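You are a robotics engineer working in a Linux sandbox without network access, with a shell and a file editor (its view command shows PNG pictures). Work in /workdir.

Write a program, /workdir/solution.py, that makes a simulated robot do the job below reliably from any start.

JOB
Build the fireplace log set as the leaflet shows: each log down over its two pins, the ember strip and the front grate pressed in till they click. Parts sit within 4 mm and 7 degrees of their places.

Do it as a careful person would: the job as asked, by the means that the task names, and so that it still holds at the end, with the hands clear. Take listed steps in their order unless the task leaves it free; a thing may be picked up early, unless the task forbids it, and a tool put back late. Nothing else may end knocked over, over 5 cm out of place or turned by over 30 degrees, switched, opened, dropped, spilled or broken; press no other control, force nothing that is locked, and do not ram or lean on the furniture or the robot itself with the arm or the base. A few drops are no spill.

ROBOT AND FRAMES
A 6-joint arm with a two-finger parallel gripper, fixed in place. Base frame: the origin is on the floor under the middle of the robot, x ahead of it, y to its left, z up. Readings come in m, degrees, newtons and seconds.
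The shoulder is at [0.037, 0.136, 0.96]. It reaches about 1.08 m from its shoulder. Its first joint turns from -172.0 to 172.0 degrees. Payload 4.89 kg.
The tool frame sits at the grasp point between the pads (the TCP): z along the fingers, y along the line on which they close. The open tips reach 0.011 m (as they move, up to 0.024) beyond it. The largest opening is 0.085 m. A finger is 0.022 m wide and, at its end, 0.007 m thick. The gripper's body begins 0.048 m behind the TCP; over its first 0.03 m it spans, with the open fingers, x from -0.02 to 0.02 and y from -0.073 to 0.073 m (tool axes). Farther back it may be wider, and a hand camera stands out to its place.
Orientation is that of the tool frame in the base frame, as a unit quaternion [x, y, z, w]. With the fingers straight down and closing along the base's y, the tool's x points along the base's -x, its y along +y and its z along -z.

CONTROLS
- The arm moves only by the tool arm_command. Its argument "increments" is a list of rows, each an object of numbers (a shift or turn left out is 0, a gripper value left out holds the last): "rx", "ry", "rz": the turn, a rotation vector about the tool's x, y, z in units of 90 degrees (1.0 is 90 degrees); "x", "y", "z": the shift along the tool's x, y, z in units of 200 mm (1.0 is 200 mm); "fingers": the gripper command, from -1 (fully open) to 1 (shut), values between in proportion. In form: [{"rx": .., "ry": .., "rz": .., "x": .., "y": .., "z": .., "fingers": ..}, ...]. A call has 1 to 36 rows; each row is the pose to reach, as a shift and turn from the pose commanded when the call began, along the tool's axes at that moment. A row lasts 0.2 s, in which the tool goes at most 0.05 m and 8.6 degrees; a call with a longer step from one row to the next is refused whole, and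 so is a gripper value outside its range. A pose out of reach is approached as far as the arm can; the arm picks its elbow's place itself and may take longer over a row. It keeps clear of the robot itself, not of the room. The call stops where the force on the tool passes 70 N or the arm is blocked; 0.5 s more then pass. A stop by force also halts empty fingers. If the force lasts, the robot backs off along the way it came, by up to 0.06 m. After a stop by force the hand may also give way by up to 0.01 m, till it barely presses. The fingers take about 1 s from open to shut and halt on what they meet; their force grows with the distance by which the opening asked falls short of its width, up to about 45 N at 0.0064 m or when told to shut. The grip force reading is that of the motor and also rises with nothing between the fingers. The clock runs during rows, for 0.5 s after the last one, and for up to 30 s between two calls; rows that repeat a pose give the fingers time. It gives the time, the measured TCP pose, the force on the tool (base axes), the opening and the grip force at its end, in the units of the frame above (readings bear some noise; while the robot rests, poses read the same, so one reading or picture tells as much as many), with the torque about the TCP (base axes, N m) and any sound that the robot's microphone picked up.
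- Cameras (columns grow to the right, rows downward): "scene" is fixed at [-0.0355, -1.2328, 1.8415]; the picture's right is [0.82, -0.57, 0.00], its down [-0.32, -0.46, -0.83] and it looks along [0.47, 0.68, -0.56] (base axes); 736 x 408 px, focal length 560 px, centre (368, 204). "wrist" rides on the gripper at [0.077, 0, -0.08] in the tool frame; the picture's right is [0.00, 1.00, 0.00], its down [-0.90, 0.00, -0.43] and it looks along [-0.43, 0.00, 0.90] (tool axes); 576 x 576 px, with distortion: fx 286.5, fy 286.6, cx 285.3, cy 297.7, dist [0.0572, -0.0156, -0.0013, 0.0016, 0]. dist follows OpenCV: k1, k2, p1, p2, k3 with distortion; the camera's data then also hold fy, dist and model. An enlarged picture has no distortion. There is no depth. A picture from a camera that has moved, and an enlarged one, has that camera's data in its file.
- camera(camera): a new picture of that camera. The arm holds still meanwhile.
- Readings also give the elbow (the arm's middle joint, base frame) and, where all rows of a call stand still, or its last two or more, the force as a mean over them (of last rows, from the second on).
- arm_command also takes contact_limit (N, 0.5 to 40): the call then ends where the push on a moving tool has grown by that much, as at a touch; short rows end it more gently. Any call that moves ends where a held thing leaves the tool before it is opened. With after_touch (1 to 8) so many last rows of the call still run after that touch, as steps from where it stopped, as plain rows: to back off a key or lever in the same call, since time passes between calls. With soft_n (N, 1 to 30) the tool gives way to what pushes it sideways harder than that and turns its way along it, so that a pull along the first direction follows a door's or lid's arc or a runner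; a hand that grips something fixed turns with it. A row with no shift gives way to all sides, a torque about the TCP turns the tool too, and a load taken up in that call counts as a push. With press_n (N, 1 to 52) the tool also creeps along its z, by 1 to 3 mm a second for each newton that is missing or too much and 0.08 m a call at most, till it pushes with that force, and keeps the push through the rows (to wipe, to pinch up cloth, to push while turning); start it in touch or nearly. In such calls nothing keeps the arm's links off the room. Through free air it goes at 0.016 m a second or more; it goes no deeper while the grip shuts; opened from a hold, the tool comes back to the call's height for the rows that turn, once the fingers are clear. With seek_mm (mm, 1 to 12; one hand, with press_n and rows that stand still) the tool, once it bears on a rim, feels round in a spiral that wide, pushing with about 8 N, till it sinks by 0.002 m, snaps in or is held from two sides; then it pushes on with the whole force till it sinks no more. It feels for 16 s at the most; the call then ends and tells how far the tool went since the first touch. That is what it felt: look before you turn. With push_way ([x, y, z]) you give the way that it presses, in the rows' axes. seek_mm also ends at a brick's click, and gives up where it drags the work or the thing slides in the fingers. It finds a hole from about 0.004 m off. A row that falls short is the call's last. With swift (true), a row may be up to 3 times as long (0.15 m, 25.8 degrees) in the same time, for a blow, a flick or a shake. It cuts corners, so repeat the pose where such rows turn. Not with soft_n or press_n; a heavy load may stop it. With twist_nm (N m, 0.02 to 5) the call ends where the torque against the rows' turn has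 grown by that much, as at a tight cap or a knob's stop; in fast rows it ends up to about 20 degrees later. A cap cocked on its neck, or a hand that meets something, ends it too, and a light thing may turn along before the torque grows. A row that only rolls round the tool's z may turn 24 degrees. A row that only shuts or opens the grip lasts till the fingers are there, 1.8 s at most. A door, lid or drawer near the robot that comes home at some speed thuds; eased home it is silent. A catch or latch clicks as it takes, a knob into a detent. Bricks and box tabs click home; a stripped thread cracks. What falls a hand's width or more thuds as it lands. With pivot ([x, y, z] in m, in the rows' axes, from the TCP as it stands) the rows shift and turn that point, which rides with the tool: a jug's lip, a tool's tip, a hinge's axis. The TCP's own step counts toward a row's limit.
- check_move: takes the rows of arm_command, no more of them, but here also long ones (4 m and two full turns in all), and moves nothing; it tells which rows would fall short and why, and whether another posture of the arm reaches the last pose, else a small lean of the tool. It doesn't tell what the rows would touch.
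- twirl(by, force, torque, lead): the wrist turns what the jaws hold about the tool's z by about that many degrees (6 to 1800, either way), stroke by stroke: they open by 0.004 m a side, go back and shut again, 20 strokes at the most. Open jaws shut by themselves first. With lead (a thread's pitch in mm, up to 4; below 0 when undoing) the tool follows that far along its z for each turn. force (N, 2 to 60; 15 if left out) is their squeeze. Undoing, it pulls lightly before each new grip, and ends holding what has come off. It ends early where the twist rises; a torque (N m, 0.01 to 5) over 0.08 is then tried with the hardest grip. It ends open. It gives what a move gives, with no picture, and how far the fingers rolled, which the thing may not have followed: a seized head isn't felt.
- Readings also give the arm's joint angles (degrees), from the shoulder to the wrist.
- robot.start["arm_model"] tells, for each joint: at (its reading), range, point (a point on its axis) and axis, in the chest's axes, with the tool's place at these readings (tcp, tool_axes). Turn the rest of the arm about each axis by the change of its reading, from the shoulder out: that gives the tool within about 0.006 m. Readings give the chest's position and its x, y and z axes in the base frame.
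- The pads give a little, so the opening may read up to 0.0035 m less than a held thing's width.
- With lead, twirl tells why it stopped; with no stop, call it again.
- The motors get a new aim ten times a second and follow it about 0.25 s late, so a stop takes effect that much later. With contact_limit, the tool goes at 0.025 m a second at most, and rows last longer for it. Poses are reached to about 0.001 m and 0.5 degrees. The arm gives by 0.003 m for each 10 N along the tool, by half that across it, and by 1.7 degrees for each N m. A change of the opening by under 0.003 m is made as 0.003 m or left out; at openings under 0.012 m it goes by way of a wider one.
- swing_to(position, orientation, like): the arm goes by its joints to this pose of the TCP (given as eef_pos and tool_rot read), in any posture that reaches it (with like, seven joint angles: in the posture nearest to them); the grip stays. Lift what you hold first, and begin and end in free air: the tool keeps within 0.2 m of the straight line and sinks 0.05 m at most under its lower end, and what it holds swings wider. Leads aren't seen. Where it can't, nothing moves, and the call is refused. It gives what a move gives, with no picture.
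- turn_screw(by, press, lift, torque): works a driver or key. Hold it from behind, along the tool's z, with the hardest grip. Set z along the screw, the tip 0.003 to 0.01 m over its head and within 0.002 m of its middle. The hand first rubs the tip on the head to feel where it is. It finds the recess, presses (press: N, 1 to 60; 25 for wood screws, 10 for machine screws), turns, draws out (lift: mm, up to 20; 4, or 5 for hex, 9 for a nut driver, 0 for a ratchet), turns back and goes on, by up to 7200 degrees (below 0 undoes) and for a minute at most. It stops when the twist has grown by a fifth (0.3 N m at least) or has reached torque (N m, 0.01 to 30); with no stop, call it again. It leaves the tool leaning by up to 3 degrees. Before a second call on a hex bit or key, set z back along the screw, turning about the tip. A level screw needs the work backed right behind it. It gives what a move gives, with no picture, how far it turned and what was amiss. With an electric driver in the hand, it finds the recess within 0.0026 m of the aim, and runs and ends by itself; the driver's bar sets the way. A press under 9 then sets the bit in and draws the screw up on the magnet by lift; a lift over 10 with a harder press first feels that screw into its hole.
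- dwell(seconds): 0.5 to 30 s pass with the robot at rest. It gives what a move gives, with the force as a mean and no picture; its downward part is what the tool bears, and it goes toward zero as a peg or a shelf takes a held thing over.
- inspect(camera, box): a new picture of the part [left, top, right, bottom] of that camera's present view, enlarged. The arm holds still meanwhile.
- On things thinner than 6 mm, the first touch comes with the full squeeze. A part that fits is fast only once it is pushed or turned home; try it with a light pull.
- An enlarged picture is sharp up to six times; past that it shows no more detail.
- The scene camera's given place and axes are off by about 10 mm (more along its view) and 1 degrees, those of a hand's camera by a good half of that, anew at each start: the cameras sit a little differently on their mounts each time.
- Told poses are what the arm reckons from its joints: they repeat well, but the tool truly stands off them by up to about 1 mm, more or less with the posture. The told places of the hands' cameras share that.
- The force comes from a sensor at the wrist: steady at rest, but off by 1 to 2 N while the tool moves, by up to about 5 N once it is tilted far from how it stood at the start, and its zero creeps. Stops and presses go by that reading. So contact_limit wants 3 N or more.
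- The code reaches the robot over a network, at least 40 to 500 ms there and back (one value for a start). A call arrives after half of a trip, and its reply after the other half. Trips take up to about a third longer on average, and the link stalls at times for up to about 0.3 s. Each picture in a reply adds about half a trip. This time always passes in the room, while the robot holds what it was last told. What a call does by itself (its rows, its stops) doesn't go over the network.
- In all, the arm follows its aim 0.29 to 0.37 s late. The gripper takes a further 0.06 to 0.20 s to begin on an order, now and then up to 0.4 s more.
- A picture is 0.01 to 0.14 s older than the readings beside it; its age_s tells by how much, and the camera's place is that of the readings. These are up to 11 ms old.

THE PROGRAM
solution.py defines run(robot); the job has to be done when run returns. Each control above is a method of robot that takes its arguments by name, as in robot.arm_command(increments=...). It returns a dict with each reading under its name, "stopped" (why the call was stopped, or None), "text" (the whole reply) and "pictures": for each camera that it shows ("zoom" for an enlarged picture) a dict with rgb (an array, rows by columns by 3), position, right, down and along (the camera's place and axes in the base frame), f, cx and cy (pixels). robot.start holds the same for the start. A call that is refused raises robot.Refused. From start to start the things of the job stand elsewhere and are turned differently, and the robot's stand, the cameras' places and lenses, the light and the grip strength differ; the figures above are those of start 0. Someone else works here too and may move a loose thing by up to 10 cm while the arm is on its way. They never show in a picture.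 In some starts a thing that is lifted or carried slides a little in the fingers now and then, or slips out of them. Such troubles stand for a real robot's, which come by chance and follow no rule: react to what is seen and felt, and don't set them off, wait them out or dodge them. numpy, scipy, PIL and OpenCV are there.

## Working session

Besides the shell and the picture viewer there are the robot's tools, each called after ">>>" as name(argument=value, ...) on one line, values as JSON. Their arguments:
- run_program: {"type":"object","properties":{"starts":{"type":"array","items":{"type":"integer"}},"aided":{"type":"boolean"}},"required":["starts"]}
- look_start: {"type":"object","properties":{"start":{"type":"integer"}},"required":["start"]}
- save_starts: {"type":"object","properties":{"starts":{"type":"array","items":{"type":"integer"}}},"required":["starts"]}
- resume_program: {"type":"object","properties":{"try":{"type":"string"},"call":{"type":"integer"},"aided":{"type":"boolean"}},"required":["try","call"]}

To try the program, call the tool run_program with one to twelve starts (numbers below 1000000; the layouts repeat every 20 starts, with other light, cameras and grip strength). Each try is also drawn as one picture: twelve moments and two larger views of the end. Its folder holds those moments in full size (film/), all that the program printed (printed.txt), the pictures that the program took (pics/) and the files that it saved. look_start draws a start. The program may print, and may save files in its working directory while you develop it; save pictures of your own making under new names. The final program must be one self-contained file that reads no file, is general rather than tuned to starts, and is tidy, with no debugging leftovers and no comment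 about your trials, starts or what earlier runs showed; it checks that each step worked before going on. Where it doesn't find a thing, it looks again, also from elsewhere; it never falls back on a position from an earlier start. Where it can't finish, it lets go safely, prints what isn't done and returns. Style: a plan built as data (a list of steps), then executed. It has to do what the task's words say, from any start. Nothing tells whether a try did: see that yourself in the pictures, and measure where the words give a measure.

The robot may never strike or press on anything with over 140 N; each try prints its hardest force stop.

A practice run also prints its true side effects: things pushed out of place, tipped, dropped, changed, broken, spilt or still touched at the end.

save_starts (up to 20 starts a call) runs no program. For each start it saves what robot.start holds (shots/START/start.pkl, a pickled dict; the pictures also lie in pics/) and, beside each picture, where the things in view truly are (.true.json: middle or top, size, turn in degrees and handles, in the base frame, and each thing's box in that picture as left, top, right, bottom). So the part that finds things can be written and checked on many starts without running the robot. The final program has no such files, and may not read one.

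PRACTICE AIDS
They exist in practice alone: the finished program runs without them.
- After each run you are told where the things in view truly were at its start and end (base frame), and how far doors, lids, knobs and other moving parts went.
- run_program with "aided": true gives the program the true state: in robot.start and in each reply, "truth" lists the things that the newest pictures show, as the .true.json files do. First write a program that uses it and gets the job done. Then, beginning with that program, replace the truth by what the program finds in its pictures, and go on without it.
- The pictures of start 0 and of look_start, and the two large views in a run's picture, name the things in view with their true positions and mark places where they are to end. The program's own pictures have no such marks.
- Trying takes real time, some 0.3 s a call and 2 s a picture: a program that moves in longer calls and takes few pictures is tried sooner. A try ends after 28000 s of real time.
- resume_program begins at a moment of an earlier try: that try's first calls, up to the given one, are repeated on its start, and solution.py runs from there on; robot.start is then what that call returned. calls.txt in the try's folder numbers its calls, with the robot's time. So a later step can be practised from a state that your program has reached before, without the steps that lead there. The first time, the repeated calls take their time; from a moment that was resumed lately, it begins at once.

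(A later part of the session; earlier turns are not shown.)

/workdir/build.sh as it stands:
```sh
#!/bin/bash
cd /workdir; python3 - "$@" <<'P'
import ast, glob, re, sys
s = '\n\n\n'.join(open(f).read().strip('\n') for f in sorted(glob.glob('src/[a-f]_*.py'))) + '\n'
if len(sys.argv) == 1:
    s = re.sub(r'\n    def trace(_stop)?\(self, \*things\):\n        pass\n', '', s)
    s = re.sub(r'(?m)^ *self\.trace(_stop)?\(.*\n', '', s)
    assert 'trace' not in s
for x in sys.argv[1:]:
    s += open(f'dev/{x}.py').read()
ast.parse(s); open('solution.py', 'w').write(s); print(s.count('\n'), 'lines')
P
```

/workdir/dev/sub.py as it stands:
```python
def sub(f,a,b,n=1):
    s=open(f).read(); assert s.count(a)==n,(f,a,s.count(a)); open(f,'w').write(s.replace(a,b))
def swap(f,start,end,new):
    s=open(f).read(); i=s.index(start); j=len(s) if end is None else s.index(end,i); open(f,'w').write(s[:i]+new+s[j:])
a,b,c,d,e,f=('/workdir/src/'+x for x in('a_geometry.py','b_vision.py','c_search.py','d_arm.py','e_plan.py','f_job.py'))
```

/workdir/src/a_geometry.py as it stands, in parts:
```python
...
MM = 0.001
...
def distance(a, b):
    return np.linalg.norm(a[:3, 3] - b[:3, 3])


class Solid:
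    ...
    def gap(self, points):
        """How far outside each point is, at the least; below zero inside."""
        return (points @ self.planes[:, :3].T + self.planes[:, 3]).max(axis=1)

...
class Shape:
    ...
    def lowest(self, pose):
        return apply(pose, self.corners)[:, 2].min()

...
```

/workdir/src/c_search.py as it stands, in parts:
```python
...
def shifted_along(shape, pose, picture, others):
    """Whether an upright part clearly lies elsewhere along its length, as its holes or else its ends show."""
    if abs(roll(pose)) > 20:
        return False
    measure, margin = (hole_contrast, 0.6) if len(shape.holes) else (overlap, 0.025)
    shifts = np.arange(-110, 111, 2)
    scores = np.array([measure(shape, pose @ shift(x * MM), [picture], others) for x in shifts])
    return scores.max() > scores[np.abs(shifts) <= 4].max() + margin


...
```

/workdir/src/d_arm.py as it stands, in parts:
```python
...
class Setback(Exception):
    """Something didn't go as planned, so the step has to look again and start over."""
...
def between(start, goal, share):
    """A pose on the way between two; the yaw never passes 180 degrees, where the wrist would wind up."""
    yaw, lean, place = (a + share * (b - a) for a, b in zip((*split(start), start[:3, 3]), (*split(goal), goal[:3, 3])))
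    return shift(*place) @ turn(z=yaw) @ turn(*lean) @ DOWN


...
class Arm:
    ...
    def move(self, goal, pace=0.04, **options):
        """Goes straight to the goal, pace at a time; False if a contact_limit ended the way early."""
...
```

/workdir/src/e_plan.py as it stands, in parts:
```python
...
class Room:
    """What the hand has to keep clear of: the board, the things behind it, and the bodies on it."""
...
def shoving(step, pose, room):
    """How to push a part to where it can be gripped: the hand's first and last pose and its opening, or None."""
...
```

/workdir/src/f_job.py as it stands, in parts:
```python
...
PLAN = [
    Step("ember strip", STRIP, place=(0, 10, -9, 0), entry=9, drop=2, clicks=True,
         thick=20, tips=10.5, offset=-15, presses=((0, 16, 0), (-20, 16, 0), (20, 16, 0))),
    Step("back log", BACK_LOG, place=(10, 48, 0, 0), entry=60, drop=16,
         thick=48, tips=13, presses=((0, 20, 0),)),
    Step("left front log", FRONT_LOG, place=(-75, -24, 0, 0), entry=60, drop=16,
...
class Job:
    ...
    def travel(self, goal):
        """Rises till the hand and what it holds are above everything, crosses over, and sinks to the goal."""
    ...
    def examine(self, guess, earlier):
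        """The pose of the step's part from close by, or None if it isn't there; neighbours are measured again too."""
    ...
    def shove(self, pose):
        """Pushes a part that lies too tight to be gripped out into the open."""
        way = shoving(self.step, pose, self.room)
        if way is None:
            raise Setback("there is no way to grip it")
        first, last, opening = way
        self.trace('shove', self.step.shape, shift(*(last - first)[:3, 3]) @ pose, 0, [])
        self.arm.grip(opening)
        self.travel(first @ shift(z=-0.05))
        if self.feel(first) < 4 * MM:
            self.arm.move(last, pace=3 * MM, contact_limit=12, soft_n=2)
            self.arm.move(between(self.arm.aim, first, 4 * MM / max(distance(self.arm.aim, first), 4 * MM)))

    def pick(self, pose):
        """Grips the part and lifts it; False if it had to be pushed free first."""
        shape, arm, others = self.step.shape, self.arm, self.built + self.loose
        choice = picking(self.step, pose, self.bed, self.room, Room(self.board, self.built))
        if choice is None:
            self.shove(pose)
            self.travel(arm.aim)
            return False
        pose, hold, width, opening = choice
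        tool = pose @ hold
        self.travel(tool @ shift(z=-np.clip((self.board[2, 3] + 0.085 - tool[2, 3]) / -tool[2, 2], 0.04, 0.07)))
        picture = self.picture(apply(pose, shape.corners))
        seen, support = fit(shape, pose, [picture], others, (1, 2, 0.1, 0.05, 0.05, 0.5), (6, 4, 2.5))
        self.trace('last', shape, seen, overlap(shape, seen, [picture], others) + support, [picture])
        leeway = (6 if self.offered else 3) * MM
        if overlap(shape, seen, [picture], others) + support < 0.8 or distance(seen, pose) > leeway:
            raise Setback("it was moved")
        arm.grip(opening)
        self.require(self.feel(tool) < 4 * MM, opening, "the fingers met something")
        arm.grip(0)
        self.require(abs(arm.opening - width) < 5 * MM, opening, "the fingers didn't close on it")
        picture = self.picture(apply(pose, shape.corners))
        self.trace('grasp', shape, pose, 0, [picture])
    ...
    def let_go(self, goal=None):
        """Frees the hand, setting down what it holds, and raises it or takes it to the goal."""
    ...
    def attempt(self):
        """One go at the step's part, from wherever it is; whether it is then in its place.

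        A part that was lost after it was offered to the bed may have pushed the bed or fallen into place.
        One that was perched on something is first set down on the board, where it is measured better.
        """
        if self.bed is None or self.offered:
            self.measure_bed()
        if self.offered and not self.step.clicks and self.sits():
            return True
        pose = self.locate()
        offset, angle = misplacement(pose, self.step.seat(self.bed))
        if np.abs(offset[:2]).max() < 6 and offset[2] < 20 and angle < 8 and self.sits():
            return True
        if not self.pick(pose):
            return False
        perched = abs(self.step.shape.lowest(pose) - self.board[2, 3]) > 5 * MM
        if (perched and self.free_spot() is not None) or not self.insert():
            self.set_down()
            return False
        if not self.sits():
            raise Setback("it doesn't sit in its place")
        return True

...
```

```bash
cd /workdir/dev; python3 - <<'P'
from sub import *
sub(f,'''        """Pushes a part that lies too tight to be gripped out into the open."""
        way = shoving(self.step, pose, self.room)
        if way is None:
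            raise Setback("there is no way to grip it")
''','''        """Pushes a part that lies too tight to be gripped out into the open; False if there is no way to."""
        way = shoving(self.step, pose, self.room)
        if way is None:
            return False
''')
sub(f,'''            self.arm.move(between(self.arm.aim, first, 4 * MM / max(distance(self.arm.aim, first), 4 * MM)))

    def pick(self, pose):
        """Grips the part and lifts it; False if it had to be pushed free first."""
''','''            self.arm.move(between(self.arm.aim, first, 4 * MM / max(distance(self.arm.aim, first), 4 * MM)))
        self.travel(self.arm.aim)
        return True

    def clear_beside(self, pose):
        """Moves a loose part that lies close beside the step's own to a free spot; False if there is no way to."""
        own, loose = self.step, self.loose
        for kind, place in loose:
            if Room(self.board, [(kind, place)]).gap(own.shape, pose) > 0.015:
                continue
            self.step = next(step for step in PLAN if step.shape is kind)
            self.loose = [*loose, (own.shape, pose)]
            try:
                place = self.examine(place, [])
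                if place is not None and self.pick(place):
                    return True
            finally:
                self.let_go()
                self.step, self.before, self.laid = own, {}, None
        return False

    def pick(self, pose):
        """Grips the part and lifts it; False if it lies too tight for that."""
''')
sub(f,'''            self.shove(pose)
            self.travel(arm.aim)
            return False
''','''            return False
''')
sub(f,'''        if not self.pick(pose):
            return False
        perched = abs(self.step.shape.lowest(pose) - self.board[2, 3]) > 5 * MM
''','''        perched = abs(self.step.shape.lowest(pose) - self.board[2, 3]) > 5 * MM
        if not self.pick(pose):
            if not self.shove(pose) and (perched or not self.clear_beside(pose)):
                raise Setback("there is no way to grip it")
            return False
''')
P
cd ..; ./build.sh overlay resume; awk 'length>120' src/*.py
```

```text
1733 lines
```

>>> resume_program(try="runs/042_start403", call=300, aided=true)

```text
start 403: the program ran to its end; ended at 1023 s after 256 calls; force stops 0; side effects: none; picture: runs/044_start403/film.png
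truly, at the start (base frame, m): log bed middle [0.828, -0.022, 0.79], turned -86.0 degrees; back log middle [0.806, 0.327, 0.77], turned 4.0 degrees; front log middle [0.736, 0.238, 0.77], turned 4.0 degrees; front log middle [0.892, 0.237, 0.77], turned 4.0 degrees; birch log middle [0.871, -0.235, 0.764], turned 4.0 degrees; charred log middle [0.816, -0.309, 0.764], turned 4.0 degrees; ember strip middle [0.706, -0.03, 0.763], turned -86.0 degrees; front grate middle [0.85, -0.377, 0.776], turned 4.0 degrees
truly, at the end (base frame, m): log bed middle [0.828, -0.022, 0.79], turned -86.0 degrees; back log middle [0.877, -0.029, 0.79], turned -86.0 degrees; front log middle [0.808, -0.099, 0.79], turned -86.0 degrees; front log middle [0.799, 0.051, 0.79], turned -86.0 degrees; birch log middle [0.835, 0.061, 0.824], turned -34.0 degrees; charred log middle [0.76, -0.223, 0.766], turned 4.0 degrees; ember strip middle [0.838, -0.022, 0.774], turned -86.0 degrees; front grate middle [0.825, -0.303, 0.776], turned 3.0 degrees; plywood board middle [0.828, -0.022, 0.746], turned -86.0 degrees
Not done: charred log, front grate
```

```bash
cd /workdir; cut -c1-200 runs/044_start403/dev.txt
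```

```text
15 581s found log bed 0.70 [0. 0. 0.] h-0.0 p0.0 r-0.0  | err [ 0.2 -1.2  1.4] -0.7 tilt 0
20 590s bed log bed 0.47 [ 0.5  0.5 -0. ] h-0.0 p0.0 r0.0 
20 survey front g 355,1 r-0
26 602s bed log bed 0.40 [-0.3  0.4 -0. ] h0.2 p0.0 r-0.0 
26 survey front g 355,1 r0 ; charred 334,-32 r-4
32 610s examine charred log 1.83 [332.  -31.3  -5.7] h90.0 p-0.1 r163.0  | err [-0.1 -0.4  0.6] -0.7 tilt 162
38 622s examine front grate 1.57 [354.9   1.3 -12.1] h89.9 p0.0 r-0.0  | err [-0.2 -0.5  0.8] -0.8 tilt 0
41 628s last front grate 1.77 [355.1   1.5 -12.1] h90.0 p0.0 r-0.0  | err [ 0.  -0.6  0.8] -0.8 tilt 0
46 637s grasp front grate 0.00 [354.9   1.3 -12.1] h89.9 p0.0 r-0.0  | err [-0.2 -0.5  0.8] 0.2 tilt 0
48 640s held front grate 0.78 [354.9   1.2  17.9] h89.8 p0.3 r0.1 slid [-0.1 -0.1 -0.1] [-0.   0.2 -0.1] w6.3 | err [-0.2 -0.5  0.9] 0.1 tilt 0
48 640s lay front grate 0.00 [280.  -20.  -12.2] h90.0 p0.0 r-0.0 
52   feel 12.2 F [ 1.1  0.4 -1.3] tool [280.  -49.7  32.3] h89.9 p0.1 r0.1 w 6.3
63 666s bed log bed 0.50 [ 0.3  0.5 -0. ] h0.0 p0.0 r-0.0 
63 survey charred 335,-31 r0 ; front g 281,-19 r-0
69 674s examine charred log 1.90 [335.8 -31.4  -6.7] h89.8 p0.0 r179.0  | err [ 0.1 -1.2  0.6] 0.1 tilt 180
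72 680s last charred log 1.95 [335.8 -31.1  -6.7] h90.0 p0.0 r179.0  | err [ 0.4 -1.3  0.6] 0.3 tilt 180
77 690s grasp charred log 0.00 [335.8 -31.4  -6.7] h89.8 p0.0 r179.0  | err [ 0.1 -0.2  0.6] 0.1 tilt 180
79 692s held charred log 0.95 [335.9 -31.2  22.9] h89.8 p0.2 r179.0 slid [-0.1 -0.  -0. ] [ 0.  -0.2  0. ] w30.7 | err [ 0.2 -0.3  1.2] 0.0 tilt 180
79 692s lay charred log 0.00 [220.  -80.   -4.5] h90.0 p0.0 r144.0 
83   feel 13.5 F [0.6 1.4 0.7] tool [207.2 -80.2  15.1] h90.3 p0.1 r-35.2 w 30.7
91 715s bed log bed 0.48 [ 0.   0.5 -0. ] h0.0 p0.0 r-0.0 
91 survey charred 218,-80 r-1 ; front g 280,-19 r-0
97 724s examine charred log 1.88 [218.2 -80.2  -5. ] h90.0 p0.0 r131.6  | err [-0.4 -1.6  1.3] -0.7 tilt 131
100 733s last charred log 1.95 [217.9 -80.3  -5. ] h90.1 p0.0 r131.6  | err [-0.6 -1.4  1.3] -0.6 tilt 131
105 742s grasp charred log 0.00 [218.2 -80.2  -5. ] h90.0 p0.0 r131.6  | err [ 0.6 -0.6  1.3] -0.7 tilt 135
107 745s held charred log 0.97 [218.  -80.2  24.9] h90.0 p0.1 r131.6 slid [-0. -0. -0.] [ 0.  -0.1 -0.1] w29.6 | err [ 0.6 -0.5  1.2] -0.7 tilt 135
107 745s lay charred log 0.00 [200.  -80.   -4.4] h90.0 p0.0 r106.0 
111   feel 12.6 F [0.7 0.4 0.9] tool [192.5 -79.2  12.8] h90.2 p-0.2 r-25.9 w 29.6
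119 767s bed log bed 0.47 [ 0.1  0.6 -0. ] h0.1 p0.0 r-0.0 
119 survey charred 207,-80 r-1 ; front g 281,-19 r-0
125 776s examine charred log 1.87 [207.6 -80.2  -5.3] h89.8 p0.0 r132.1  | err [ 0.  -1.1  1.1] 0.1 tilt 131
128 784s last charred log 1.95 [207.3 -80.2  -5.3] h89.9 p0.0 r132.1  | err [-0.  -0.8  1.1] 0.2 tilt 131
133 793s grasp charred log 0.00 [207.6 -80.2  -5.3] h89.8 p0.0 r132.1  | err [ 0.  -0.1  1.1] 0.1 tilt 135
135 796s held charred log 0.97 [207.4 -80.5  24. ] h89.8 p0.2 r132.2 slid [-0. -0. -0.] [ 0.1 -0.1 -0. ] w29.6 | err [-0.4  0.1  1.4] 0.0 tilt 135
135 796s lay charred log 0.00 [200.  -80.   -4.4] h90.0 p0.0 r104.0 
139   feel 12.5 F [0.3 0.  0.3] tool [191.1 -79.9  12.7] h90.0 p0.0 r-28.3 w 29.6
147 819s bed log bed 0.48 [-0.2  0.2 -0. ] h-0.0 p-0.0 r0.0 
147 survey charred 220,-80 r17 ; front g 280,-19 r-0
153 827s examine charred log 1.84 [219.8 -79.7  -7. ] h90.2 p0.0 r178.6  | err [ 0.2 -1.2  0.3] -0.5 tilt 180
156 836s last charred log 1.94 [219.3 -79.5  -7. ] h90.3 p0.0 r178.6  | err [ 0.3 -0.7  0.3] -0.4 tilt 180
161 846s grasp charred log 0.00 [219.8 -79.7  -7. ] h90.2 p0.0 r178.6  | err [ 0.2 -1.2  0.3] -0.5 tilt 180
163 848s held charred log 0.97 [220.1 -79.4  22.6] h90.2 p0.0 r178.6 slid [-0.1 -0.   0. ] [ 0.  -0.1  0. ] w31.1 | err [-0.5 -0.5  0.9] -0.6 tilt 180
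163 848s lay charred log 0.00 [220.  -80.   -4.5] h90.0 p0.0 r146.0 
167   feel 11.9 F [ 1.4  0.4 -0.5] tool [208.4 -80.2  13.4] h90.3 p-0.3 r-32.6 w 31.1
175 871s bed log bed 0.49 [ 0.1  0.6 -0. ] h0.0 p0.0 r0.0 
175 survey charred 216,-80 r-5 ; front g 280,-19 r-0
181 880s examine charred log 1.87 [216.2 -80.4  -5.2] h90.1 p0.0 r132.2  | err [ 0.3 -1.6  1.1] -0.6 tilt 131
184 889s last charred log 1.95 [216.  -80.1  -5.2] h90.2 p0.0 r132.2  | err [ 0.6 -1.4  1.1] -0.5 tilt 131
189 898s grasp charred log 0.00 [216.2 -80.4  -5.2] h90.1 p0.0 r132.2  | err [ 0.3 -0.6  1.1] -0.6 tilt 134
191 901s held charred log 0.97 [216.2 -80.6  24.3] h90.1 p0.1 r132.3 slid [-0.1 -0.  -0. ] [ 0.1 -0.1 -0.2] w29.6 | err [ 0.1 -0.7  1.6] -0.6 tilt 134
191 901s lay charred log 0.00 [200.  -80.   -4.4] h90.0 p0.0 r104.0 
195   feel 12.7 F [ 0.6  0.1 -0.5] tool [191.4 -80.2  13.2] h90.2 p-0.1 r-28.3 w 29.6
203 924s bed log bed 0.43 [ 0.1  0.7 -0. ] h0.1 p0.0 r-0.0 
203 survey charred 220,-80 r-2 ; front g 280,-19 r-0
209 932s examine charred log 1.85 [220.4 -80.   -7. ] h90.1 p0.0 r178.8  | err [-0.  -0.8  0.3] -0.6 tilt 180
212 941s last charred log 1.92 [220.2 -79.6  -7. ] h90.3 p0.0 r178.8  | err [ 0.3 -0.6  0.3] -0.5 tilt 180
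217 951s grasp charred log 0.00 [220.4 -80.   -7. ] h90.1 p0.0 r178.8  | err [-0.  -0.8  0.3] -0.6 tilt 179
219 953s held charred log 0.97 [220.3 -80.1  23.7] h90.1 p0.2 r178.8 slid [-0.1 -0.  -0. ] [ 0.  -0.2 -0. ] w30.7 | err [-0.2 -0.8  1. ] -0.6 tilt 179
219 953s lay charred log 0.00 [220.  -80.   -4.5] h90.0 p0.0 r146.0 
223   feel 11.7 F [ 0.8 -0.1  0.7] tool [208.8 -79.7  13.2] h90.0 p-0.3 r-32.8 w 31.1
231 976s bed log bed 0.48 [-0.2  0.4 -0. ] h0.1 p0.0 r-0.0 
231 survey charred 216,-80 r6 ; front g 280,-19 r-0
237 985s examine charred log 1.87 [215.8 -80.2  -5.2] h89.7 p0.0 r132.3  | err [ 0.4 -1.3  1.1] -0.0 tilt 131
240 993s last charred log 1.93 [215.8 -80.2  -5.2] h89.8 p0.0 r132.3  | err [ 0.5 -1.2  1.1] 0.1 tilt 131
245 1003s grasp charred log 0.00 [215.8 -80.2  -5.2] h89.7 p0.0 r132.3  | err [ 0.4 -0.3  1.1] -0.0 tilt 134
247 1005s held charred log 0.97 [215.9 -80.3  24.6] h89.6 p0.2 r132.3 slid [-0.1  0.  -0. ] [-0.  -0.2 -0. ] w30.0 | err [ 0.4 -0.4  0.9] -0.2 tilt 134
247 1005s lay charred log 0.00 [200.  -80.   -4.4] h90.0 p0.0 r104.0 
251   feel 12.4 F [0.4 0.8 0.3] tool [191.4 -79.6  12.7] h90.2 p-0.1 r-28.5 w 30.0
>> Not done: charred log, front grate
cpu 77
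```

View /workdir/runs/044_start403/film.png

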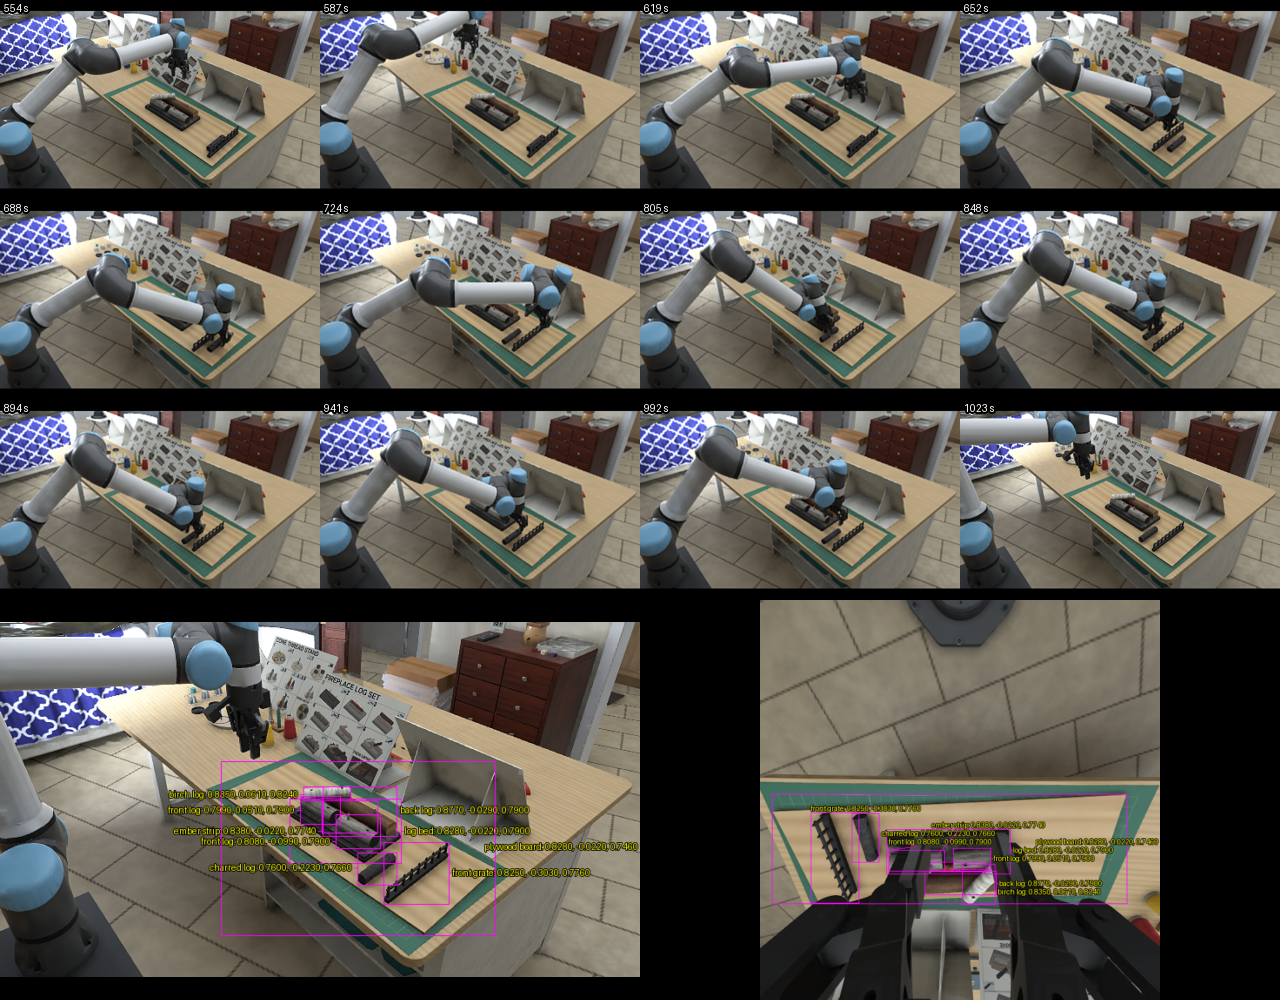

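```bash
cd /workdir; cat src/a_geometry.py; grep -h " lay charred\| lay birch" -A9 runs/*/dev.txt | grep "lay \|examine" | cut -c1-130 | head -90
```

```text
"""Builds the fireplace log set: ember strip, five logs and front grate on the log bed.

The hand camera is calibrated on the bed, and every part is found by fitting its shape to
pictures. The job is the list PLAN; each step looks, acts, checks and tries again if needed.
Poses are 4 x 4 matrices in metres and angles are in degrees. Shapes are written in mm. A part's
x runs along its length and its z points up when it is built in. The bed's frame lies in the
middle of its top, with y toward the back.
"""
import copy
import itertools
from dataclasses import dataclass
from functools import lru_cache

import cv2
import numpy as np
from scipy.optimize import least_squares, minimize
from scipy.spatial import ConvexHull, cKDTree
from scipy.spatial.distance import cdist
from scipy.spatial.transform import Rotation

MM = 0.001


# ---------------------------------------------------------------- poses and solids

def shift(x=0.0, y=0.0, z=0.0):
    pose = np.eye(4)
    pose[:3, 3] = x, y, z
    return pose


def turn(x=0.0, y=0.0, z=0.0):
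    """A pure turn, given as a rotation vector."""
    pose = np.eye(4)
    pose[:3, :3] = cv2.Rodrigues(np.radians([x, y, z]))[0]
    return pose


def inverse(pose):
    return np.linalg.inv(pose)


def apply(pose, points):
    return np.asarray(points) @ pose[:3, :3].T + pose[:3, 3]


def unit(vectors):
    return vectors / np.maximum(np.linalg.norm(vectors, axis=-1, keepdims=True), 1e-12)


def rotation_vector(pose):
    return Rotation.from_matrix(pose[:3, :3]).as_rotvec(degrees=True)


def wrap(angle, period=360.0):
    return (angle + period / 2) % period - period / 2


def heading(pose):
    return np.degrees(np.arctan2(pose[1, 0], pose[0, 0]))


def pitch(pose):
    return np.degrees(np.arcsin(np.clip(-pose[2, 0], -1, 1)))


def roll(pose):
    return np.degrees(np.arctan2(pose[2, 1], pose[2, 2]))


def level(pose):
    """The pose without its pitch and roll."""
    return shift(*pose[:3, 3]) @ turn(z=heading(pose))


def distance(a, b):
    return np.linalg.norm(a[:3, 3] - b[:3, 3])


class Solid:
    """The convex hull of some corners, given in mm."""

    def __init__(self, corners):
        self.corners = np.asarray(corners, float) * MM
        hull = ConvexHull(self.corners)
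        self.planes, face = np.unique(hull.equations.round(6), axis=0, return_inverse=True)
        face = face.ravel()
        self.triangles = self.corners[hull.simplices]
        self.edges = np.array([(*np.delete(hull.simplices[i], k), face[i], face[j])
                               for i, row in enumerate(hull.neighbors) for k, j in enumerate(row)
                               if i < j and face[i] != face[j]])

    def gap(self, points):
        """How far outside each point is, at the least; below zero inside."""
        return (points @ self.planes[:, :3].T + self.planes[:, 3]).max(axis=1)

    def entry(self, eye, rays):
        """Where each ray from the eye enters, in units of its length; infinite if it misses."""
        slope = rays @ self.planes[:, :3].T
        slope[np.abs(slope) < 1e-12] = 1e-12
        crossing = -(self.planes[:, :3] @ eye + self.planes[:, 3]) / slope
        near = np.where(slope < 0, crossing, -np.inf).max(axis=1)
        far = np.where(slope > 0, crossing, np.inf).min(axis=1)
        return np.where((near < far) & (near > 0), near, np.inf)

    def rim(self, eye):
        """The edges that bound the solid as seen from the eye, as pairs of corners."""
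        facing = self.planes[:, :3] @ eye + self.planes[:, 3] > 0
        return self.corners[self.edges[facing[self.edges[:, 2]] != facing[self.edges[:, 3]], :2]]


def box(xs, ys, zs):
    return Solid(list(itertools.product(xs, ys, zs)))


def around(middle, half):
    return middle - half, middle + half


def ring(radius, count):
    angles = (np.arange(count) + 0.5) * 2 * np.pi / count
    return radius * np.stack([np.cos(angles), np.sin(angles)], axis=1)


def skin(solids, spacing=4 * MM):
    """Points all over the surfaces of the solids."""
    points = []
    for a, b, c in np.concatenate([solid.triangles for solid in solids]):
        count = int(max(np.linalg.norm(b - a), np.linalg.norm(c - a)) / spacing * 2) + 2
        u, v = np.mgrid[0:1:count * 1j, 0:1:count * 1j].reshape(2, -1, 1)
        points.append((a + u * (b - a) + v * (c - a))[(u + v <= 1.0001).ravel()])
    points = np.concatenate(points)
    return points[np.unique(np.round(points / spacing), axis=0, return_index=True)[1]]


# ---------------------------------------------------------------- the parts

class Shape:
    """A kind of part: its solids, its size, its colour and the ways in which it can lie.

    colour holds the ranges of its tone, warmth and greenness, taken against the wood of the board.
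    rolls are those at which it is looked for. tips says, for each roll at which it rests, from which
    rolls it tips there when it is let go.
    marks are the outlines of its slots or holes, and lumps are solids with no definite outline.
    """

    def __init__(self, solids, size, colour, tips=None, rolls=(0,), marks=(), holes=(), lumps=()):
        self.solids, self.bulk = solids, [*solids, *lumps]
        self.length, self.width, self.height = np.array(size) * MM
        self.colour, self.tips, self.rolls = colour, tips, rolls
        self.marks = [np.array(mark) * MM for mark in marks]
        self.holes = np.array(holes) * MM
        self.corners = np.concatenate([solid.corners for solid in self.bulk])
        self.skin = skin(self.bulk)

    def lowest(self, pose):
        return apply(pose, self.corners)[:, 2].min()

    def set_on(self, pose, ground):
        return shift(z=ground - self.lowest(pose)) @ pose


ORANGE = (-1.8, 0.3), (0.42, 3.0), (-1, 0.12)
BROWN = (-1.4, -0.12), (-0.07, 0.4), (-1, -0.015)
WHITE = (0.08, 1.0), (-0.7, -0.16), (-1, 0.09)
LIGHT_GREY = (-0.55, 0.15), (-0.7, -0.16), (-1, 0.09)
GREY = (-1.8, -0.05), (-0.7, -0.16), (-1, 0.09)
BLACK = (-2.4, -0.55), (-0.7, -0.1), (-1, 0.09)

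HOLE_RADIUS = 4.3
PINS = [(-110, -24, 60), (-40, -24, 33), (40, -24, 60), (110, -24, 33), (-55, 48, 60), (75, 48, 60)]
POST_PITCH = 29.75
BED_HEIGHT = 20 * MM
BOARD_SIZE = np.array([0.8, 0.31])
BARE_WOOD = np.array([(x, y, 0) for x in np.arange(-0.39, 0.39, 0.008) for y in np.arange(-0.15, 0.15, 0.008)
                      if abs(x) > 0.165 or abs(y) > 0.095])


def log_shape(length, width, height, spacing, colour):
    limit = np.arcsin(height / width)
    side = [(width / 2 * np.cos(a), width / 2 * np.sin(a)) for a in np.linspace(-limit, limit, 6)]
    solid = Solid([(x, way * y, z) for x in around(0, length / 2) for way in (-1, 1) for y, z in side])
    holes = [(x, 0, height / 2) for x in around(0, spacing / 2)]
    marks = [np.c_[ring(HOLE_RADIUS, 12), np.zeros(12)] + hole for hole in holes]
    tips = {0: range(0, 24, 2), 47: range(24, 70, 2), 90: range(70, 112, 2), 133: range(112, 148, 2)}
    return Shape([solid], (length, width, height), colour, tips, marks=marks, holes=holes)


def bed_shape():
    solids = [box(around(0, 147), around(0, 75), (-10, 0)), box(around(0, 150), around(0, 78), (-20, -10))]
    solids += [Solid([(x + u, y + v, z) for u, v in ring(3.7, 6) for z in (0, top)]) for x, y, top in PINS]
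    slots = [[(-x, y - half, 0), (x, y - half, 0), (x, y + half, 0), (-x, y + half, 0)]
             for x, y, half in ((110.5, 10, 10.5), (125.5, -63, 8.5))]
    return Shape(solids, (300, 156, 20), GREY, marks=slots)


def strip_shape():
    bar = box(around(0, 110), around(0, 10), around(0, 10))
    crest = (7, 10), (6.2, 13), (2.5, 16)
    lumps = Solid([(x, way * y, z) for x in around(0, 108) for way in (-1, 1) for y, z in crest])
    tips = {0: range(0, 32, 2), 90: range(90, 124, 4), 141: range(141, 160, 4)}
    return Shape([bar], (220, 20, 20), ORANGE, tips, rolls=(0, 141, -141, 180), lumps=[lumps])


def grate_shape():
    solids = [box(around(0, 125), around(0, 7.9), around(0, 7.75)), box(around(0, 125), around(0, 3), (28.25, 32.75))]
    for x in np.arange(-4, 5) * POST_PITCH:
        solids.append(box(around(x, 3), around(0, 2.75), (7.75, 28.25)))
        solids.append(Solid([(x + u * size, v * size, z) for u, v in ring(1, 6)
                             for size, z in ((3, 32.75), (3.5, 35.5), (1, 43))]))
    return Shape(solids, (250, 16, 15.5), BLACK, {0: range(0, 13, 3), 98: [98]}, rolls=(0, 98, -98))


BED = bed_shape()
STRIP = strip_shape()
GRATE = grate_shape()
BACK_LOG = log_shape(250, 48, 40, 130, BROWN)
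FRONT_LOG = log_shape(124, 45, 40, 70, LIGHT_GREY)
BIRCH_LOG = log_shape(135, 33, 28, 90.6, WHITE)
CHARRED_LOG = log_shape(120, 31, 27, 80.1, BLACK)


# ---------------------------------------------------------------- the hand

DOWN = turn(y=180)
FULL_OPENING = 0.085
FINGER_HALF_WIDTH = 11 * MM
CAMERA_AXES = turn(y=-25.46) @ turn(z=90)
CAMERA_PLACE = shift(0.077, 0, -0.08)


def tip_reach(opening):
    """How far the fingertips stand out beyond the TCP."""
    link = 0.0571
    return 0.024 - link + np.sqrt(link ** 2 - (opening / 2 - 0.005) ** 2)


@lru_cache(maxsize=None)
def hand_solids(opening_mm):
    """The fingers, their links, the gripper's body and the camera, in the tool frame."""
    pad, tip = opening_mm / 2, tip_reach(opening_mm * MM) / MM
    finger = [(11, pad, tip), (11, pad + 7, tip), (11, pad, tip - 37), (11, pad + 13, tip - 37)]
    knuckle = [(14, pad + 5, tip - 36), (14, pad + 13, tip - 36), (20, pad + 31, tip - 46),
               (20, pad + 31, tip - 57), (20, 66, -85), (20, 8, -85), (20, 8, -60)]
    solids = [Solid([(front * x, side * y, z) for x, y, z in corners for front in (-1, 1)])
              for corners in (finger, knuckle) for side in (-1, 1)]
    solids.append(Solid([(x, y, z) for x, y in ring(41, 12) for z in (-240, -95)]
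                        + [(x, y, -56) for x in (-16, 16) for y in (-22, 22)]))
    return solids, solids + [box((38, 100), (-20, 20), (-125, -76)), box((-60, -36), (-20, 20), (-125, -80))]


def hand_corners(opening):
    return np.concatenate([solid.corners for solid in hand_solids(round(opening / MM))[1]])
631 1290s lay birch log 0.00 [200. -50.  -6.] h90.0 p-0.0 r-0.0 
649 1324s examine birch log 1.46 [199.9 -49.9  -5.5] h89.9 p-0.0 r-0.1  | err [ 0.   0.8 -0.4] 0.5 tilt 0
714 1440s lay charred log 0.00 [  63.3 -120.3   -6.5] h0.0 p-0.0 r0.0 
732 1475s examine charred log 1.83 [  63.6 -119.8   -6.3] h0.3 p-0.0 r-0.2  | err [-0.7  0.8 -1.1] -0.1 tilt 0
361 841s lay birch log 0.00 [202.9 -39.7  -6. ] h90.0 p-0.0 r0.0 
379 882s examine birch log 1.48 [203.4 -39.5  -5.7] h90.0 p-0.0 r-0.2  | err [-0.3 -0.5 -1.1] 0.6 tilt 0
445 1027s lay charred log 0.00 [299.6 -50.4  -4.6] h90.0 p-0.0 r144.0 
463 1067s examine charred log 1.86 [296.2 -50.6  -5.2] h90.3 p-0.0 r133.6  | err [-0.3 -0.4 -1.6] -0.1 tilt 131
473 1090s lay charred log 0.00 [279.6 -70.4  -4.6] h90.0 p-0.0 r106.0 
491 1129s examine charred log 1.82 [278.5 -70.4  -4.5] h90.1 p-0.0 r94.5  | err [ 0.1 -0.7 -1.9] -0.2 tilt 90
501 1154s lay charred log 0.00 [262.5 -80.4  -4.8] h89.9 p-0.0 r68.0 
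519 1193s examine charred log 1.89 [257.3 -80.5  -5. ] h90.2 p-0.0 r49.2  | err [-0.9 -0.5 -1.3] -0.2 tilt 49
529 1218s lay charred log 0.00 [242.5 -80.4  -4.6] h89.9 p-0.0 r24.0 
547 1256s examine charred log 1.84 [236.3 -80.6  -6.2] h90.0 p-0.0 r0.4  | err [ 0.1 -0.4 -1.6] -0.3 tilt 0
413 897s lay birch log 0.00 [ -20.6 -120.3   -6. ] h0.0 p0.0 r-0.0 
431 936s examine birch log 1.39 [ -20.8 -119.6   -6.1] h-0.2 p0.0 r0.6  | err [0.4 0.3 0.7] 0.3 tilt 0
393 852s lay birch log 0.00 [ -40. -120.   -6.] h0.0 p-0.0 r-0.0 
411 889s examine birch log 1.53 [ -40.6 -119.9   -6.1] h-0.1 p-0.0 r-0.3  | err [-0.2 -0.1  0.1] -0.3 tilt 0
477 1015s lay charred log 0.00 [220. -60.  -5.] h45.0 p-0.0 r14.0 
495 1050s examine charred log 1.87 [218.1 -57.5  -6.4] h44.5 p-0.0 r-0.3  | err [-0.1  0.  -0.3] 0.4 tilt 0
441 958s lay birch log 0.00 [ -40. -120.   -6.] h0.2 p0.0 r-0.0 
459 994s examine birch log 1.49 [ -40.3 -119.4   -5.7] h-0.0 p0.0 r1.1  | err [ 0.8 -0.1  0.2] 0.2 tilt 0
531 1072s lay birch log 0.00 [   2.7 -120.1   -6. ] h-0.1 p0.0 r0.0 
549 1107s examine birch log 1.51 [   2.6 -120.    -5.7] h-0.0 p0.0 r0.2  | err [-0.  -0.6 -0. ] 0.4 tilt 0
614 1226s lay charred log 0.00 [ 142.  -120.    -4.7] h-0.1 p0.0 r62.0 
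632 1261s examine charred log 1.90 [ 142.8 -180.4  -16.2] h173.2 p-0.0 r-179.1  | err [-0.8  0.2 -1.5] -0.4 tilt 180
642 1286s lay charred log 0.00 [ 162.  -130.    -4.5] h-0.1 p0.0 r152.0 
660 1319s examine charred log 1.92 [ 161.9 -136.9   -6.8] h-0.5 p0.0 r179.8  | err [-0.5 -0.2 -1.1] -0.1 tilt 180
670 1339s lay charred log 0.00 [ 162.  -130.    -4.5] h-0.1 p0.0 r152.0 
688 1372s examine charred log 1.92 [ 161.9 -136.6   -7.1] h-0.1 p0.0 r-179.9  | err [-0.2 -0.1 -1.4] 0.3 tilt 180
698 1393s lay charred log 0.00 [ 162.  -120.    -4.6] h-0.1 p0.0 r-154.0 
716 1426s examine charred log 1.81 [ 161.9 -113.8   -6.9] h-0.0 p0.0 r-177.7  | err [ 0.6 -0.1 -1.2] 0.3 tilt 180
726 1447s lay charred log 0.00 [ 162.  -120.    -4.5] h-0.1 p0.0 r-150.0 
744 1480s examine charred log 1.80 [ 161.9 -113.7   -6.9] h-0.0 p0.0 r-177.9  | err [-0.4 -0.2 -1.2] 0.3 tilt 180
754 1502s lay charred log 0.00 [ 162.  -120.    -4.5] h-0.1 p0.0 r-150.0 
772 1535s examine charred log 1.81 [ 161.3 -115.5   -7. ] h-0.4 p0.0 r-177.8  | err [-0.2 -0.6 -1.3] -0.1 tilt 180
782 1556s lay charred log 0.00 [ 162.  -120.    -4.5] h-0.1 p0.0 r-152.0 
800 1589s examine charred log 1.80 [ 162.1 -113.6   -6.9] h-0.3 p0.0 r-177.9  | err [-0.2 -0.3 -1.2] 0.1 tilt 180
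810 1610s lay charred log 0.00 [ 162.  -120.    -4.5] h-0.1 p0.0 r-152.0 
828 1644s examine charred log 1.80 [ 162.1 -114.6   -6.9] h-0.4 p0.0 r-177.6  | err [-0.2 -0.4 -1.2] 0.0 tilt 180
838 1664s lay charred log 0.00 [ 162.  -120.    -4.5] h-0.1 p0.0 r-150.0 
856 1698s examine charred log 1.79 [ 161.7 -113.1   -6.8] h-0.1 p0.0 r-178.0  | err [ 0.3  0.1 -1.1] 0.3 tilt 180
866 1719s lay charred log 0.00 [ 162.  -120.    -4.5] h-0.1 p0.0 r-150.0 
641 1309s lay birch log 0.00 [ -20.  -110.    -3.5] h-0.0 p-0.0 r-146.0 
659 1346s examine birch log 1.38 [ -20.1 -112.7   -3.5] h0.5 p-0.0 r-133.1  | err [-0.4  0.  -0.1] -0.0 tilt 130
669 1372s lay birch log 0.00 [ -20.  -130.    -3.5] h-0.0 p-0.0 r-104.0 
687 1407s examine birch log 1.46 [ -20.2 -134.2   -3.7] h-0.0 p-0.0 r-97.2  | err [-0.9 -0.3 -1.3] 0.4 tilt 90
697 1431s lay birch log 0.00 [ -20.  -120.    -3.8] h-0.0 p-0.0 r-66.0 
715 1467s examine birch log 1.46 [ -20.1 -123.6   -3.7] h-0.2 p-0.0 r-51.3  | err [-0.3  0.4 -0.4] 0.3 tilt 50
725 1493s lay birch log 0.00 [ -20.  -130.    -3.7] h-0.0 p-0.0 r-24.0 
743 1529s examine birch log 1.55 [ -19.8 -136.9   -5.9] h-0.3 p-0.0 r0.4  | err [-0.6 -0.6 -0.6] 0.1 tilt 0
808 1649s lay charred log 0.00 [200.  -80.   -4.6] h90.0 p-0.0 r144.0 
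826 1682s examine charred log 1.85 [196.  -79.5  -5. ] h90.0 p-0.0 r133.0  | err [-0.  -0.9 -0.7] -0.5 tilt 131
836 1704s lay charred log 0.00 [200.  -80.   -4.5] h90.0 p-0.0 r106.0 
854 1737s examine charred log 1.78 [194.5 -79.5  -4.4] h90.1 p-0.0 r95.9  | err [ 0.1 -0.4 -1.1] -0.4 tilt 90
864 1758s lay charred log 0.00 [200.  -80.   -4.7] h90.0 p-0.0 r68.0 
882 1791s examine charred log 1.85 [195.6 -79.4  -5. ] h90.6 p-0.0 r48.7  | err [ 0.1 -0.4 -0.7] 0.1 tilt 49
892 1810s lay charred log 0.00 [200.  -80.   -4.6] h90.0 p-0.0 r22.0 
910 1843s examine charred log 1.87 [193.8 -80.1  -6.2] h90.3 p-0.0 r-0.3  | err [-0.6 -0.6 -0.9] -0.2 tilt 0
605 1465s lay birch log 0.00 [200.  -80.   -3.6] h90.0 p0.0 r24.0 
623 1503s examine birch log 1.46 [195.1 -79.7  -6.2] h89.5 p0.0 r0.6  | err [ 0.7 -0.5  0.7] -0.1 tilt 0
688 1636s lay charred log 0.00 [  60.  -120.    -6.5] h-0.0 p0.0 r-0.0 
706 1674s examine charred log 1.89 [  59.9 -119.6   -6.6] h-0.2 p0.0 r-0.1  | err [0.7 0.3 0.4] 0.2 tilt 0
476 952s lay birch log 0.00 [  40.  -130.    -3.7] h0.0 p-0.0 r-138.0 
494 987s examine birch log 1.34 [  39.5 -130.    -3.1] h-0.0 p-0.4 r-133.9  | err [-0.2  0.6 -0.2] -0.2 tilt 130
504 1011s lay birch log 0.00 [  40.  -130.    -3.5] h0.0 p-0.0 r-104.0 
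522 1046s examine birch log 1.35 [  40.9 -133.8   -3.6] h-0.1 p0.0 r-99.9  | err [-0.9 -0.1 -1.7] -0.3 tilt 90
532 1069s lay birch log 0.00 [  40.  -120.    -3.7] h-0.0 p0.1 r-68.0 
550 1104s examine birch log 1.40 [  39.5 -123.4   -3.8] h0.1 p-0.0 r-49.3  | err [-0.6 -0.  -0.9] -0.1 tilt 50
560 1131s lay birch log 0.00 [200.  -80.   -3.7] h90.0 p0.0 r-22.0 
578 1167s examine birch log 1.45 [206.7 -80.   -5.7] h89.8 p0.0 r0.5  | err [-0.1  0.1 -0.8] -0.4 tilt 0
345 602s lay charred log 0.00 [  19.9 -110.1   -4.4] h0.0 p-0.0 r-146.0 
363 634s examine charred log 1.87 [  20.7 -114.7   -4.7] h0.1 p0.0 r-135.0  | err [-0.8 -0.2 -0.7] -0.4 tilt 131
373 653s lay charred log 0.00 [  19.9 -130.1   -4.4] h0.0 p-0.0 r-106.0 
391 684s examine charred log 1.87 [  20.2 -134.1   -4.4] h179.9 p-0.0 r96.5  | err [-0.3  0.1 -1.5] 0.4 tilt 90
401 704s lay charred log 0.00 [  19.9 -120.1   -4.6] h0.0 p-0.0 r-68.0 
419 735s examine charred log 1.94 [  19.4 -125.1   -4.9] h-0.4 p0.0 r-48.0  | err [-0.3  0.4 -1. ] 0.1 tilt 49
429 756s lay charred log 0.00 [179.9 -90.1  -4.5] h45.0 p0.0 r-22.0 
447 787s examine charred log 1.86 [184.1 -94.2  -5.6] h44.7 p0.0 r-0.7  | err [-0.4 -0.1 -0.7] 0.2 tilt 0
79 692s lay charred log 0.00 [220.  -80.   -4.5] h90.0 p0.0 r144.0 
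97 724s examine charred log 1.88 [218.2 -80.2  -5. ] h90.0 p0.0 r131.6  | err [-0.4 -1.6  1.3] -0.7 tilt 131
107 745s lay charred log 0.00 [200.  -80.   -4.4] h90.0 p0.0 r106.0 
125 776s examine charred log 1.87 [207.6 -80.2  -5.3] h89.8 p0.0 r132.1  | err [ 0.  -1.1  1.1] 0.1 tilt 131
135 796s lay charred log 0.00 [200.  -80.   -4.4] h90.0 p0.0 r104.0 
153 827s examine charred log 1.84 [219.8 -79.7  -7. ] h90.2 p0.0 r178.6  | err [ 0.2 -1.2  0.3] -0.5 tilt 180
163 848s lay charred log 0.00 [220.  -80.   -4.5] h90.0 p0.0 r146.0 
181 880s examine charred log 1.87 [216.2 -80.4  -5.2] h90.1 p0.0 r132.2  | err [ 0.3 -1.6  1.1] -0.6 tilt 131
191 901s lay charred log 0.00 [200.  -80.   -4.4] h90.0 p0.0 r104.0 
209 932s examine charred log 1.85 [220.4 -80.   -7. ] h90.1 p0.0 r178.8  | err [-0.  -0.8  0.3] -0.6 tilt 180
219 953s lay charred log 0.00 [220.  -80.   -4.5] h90.0 p0.0 r146.0 
```

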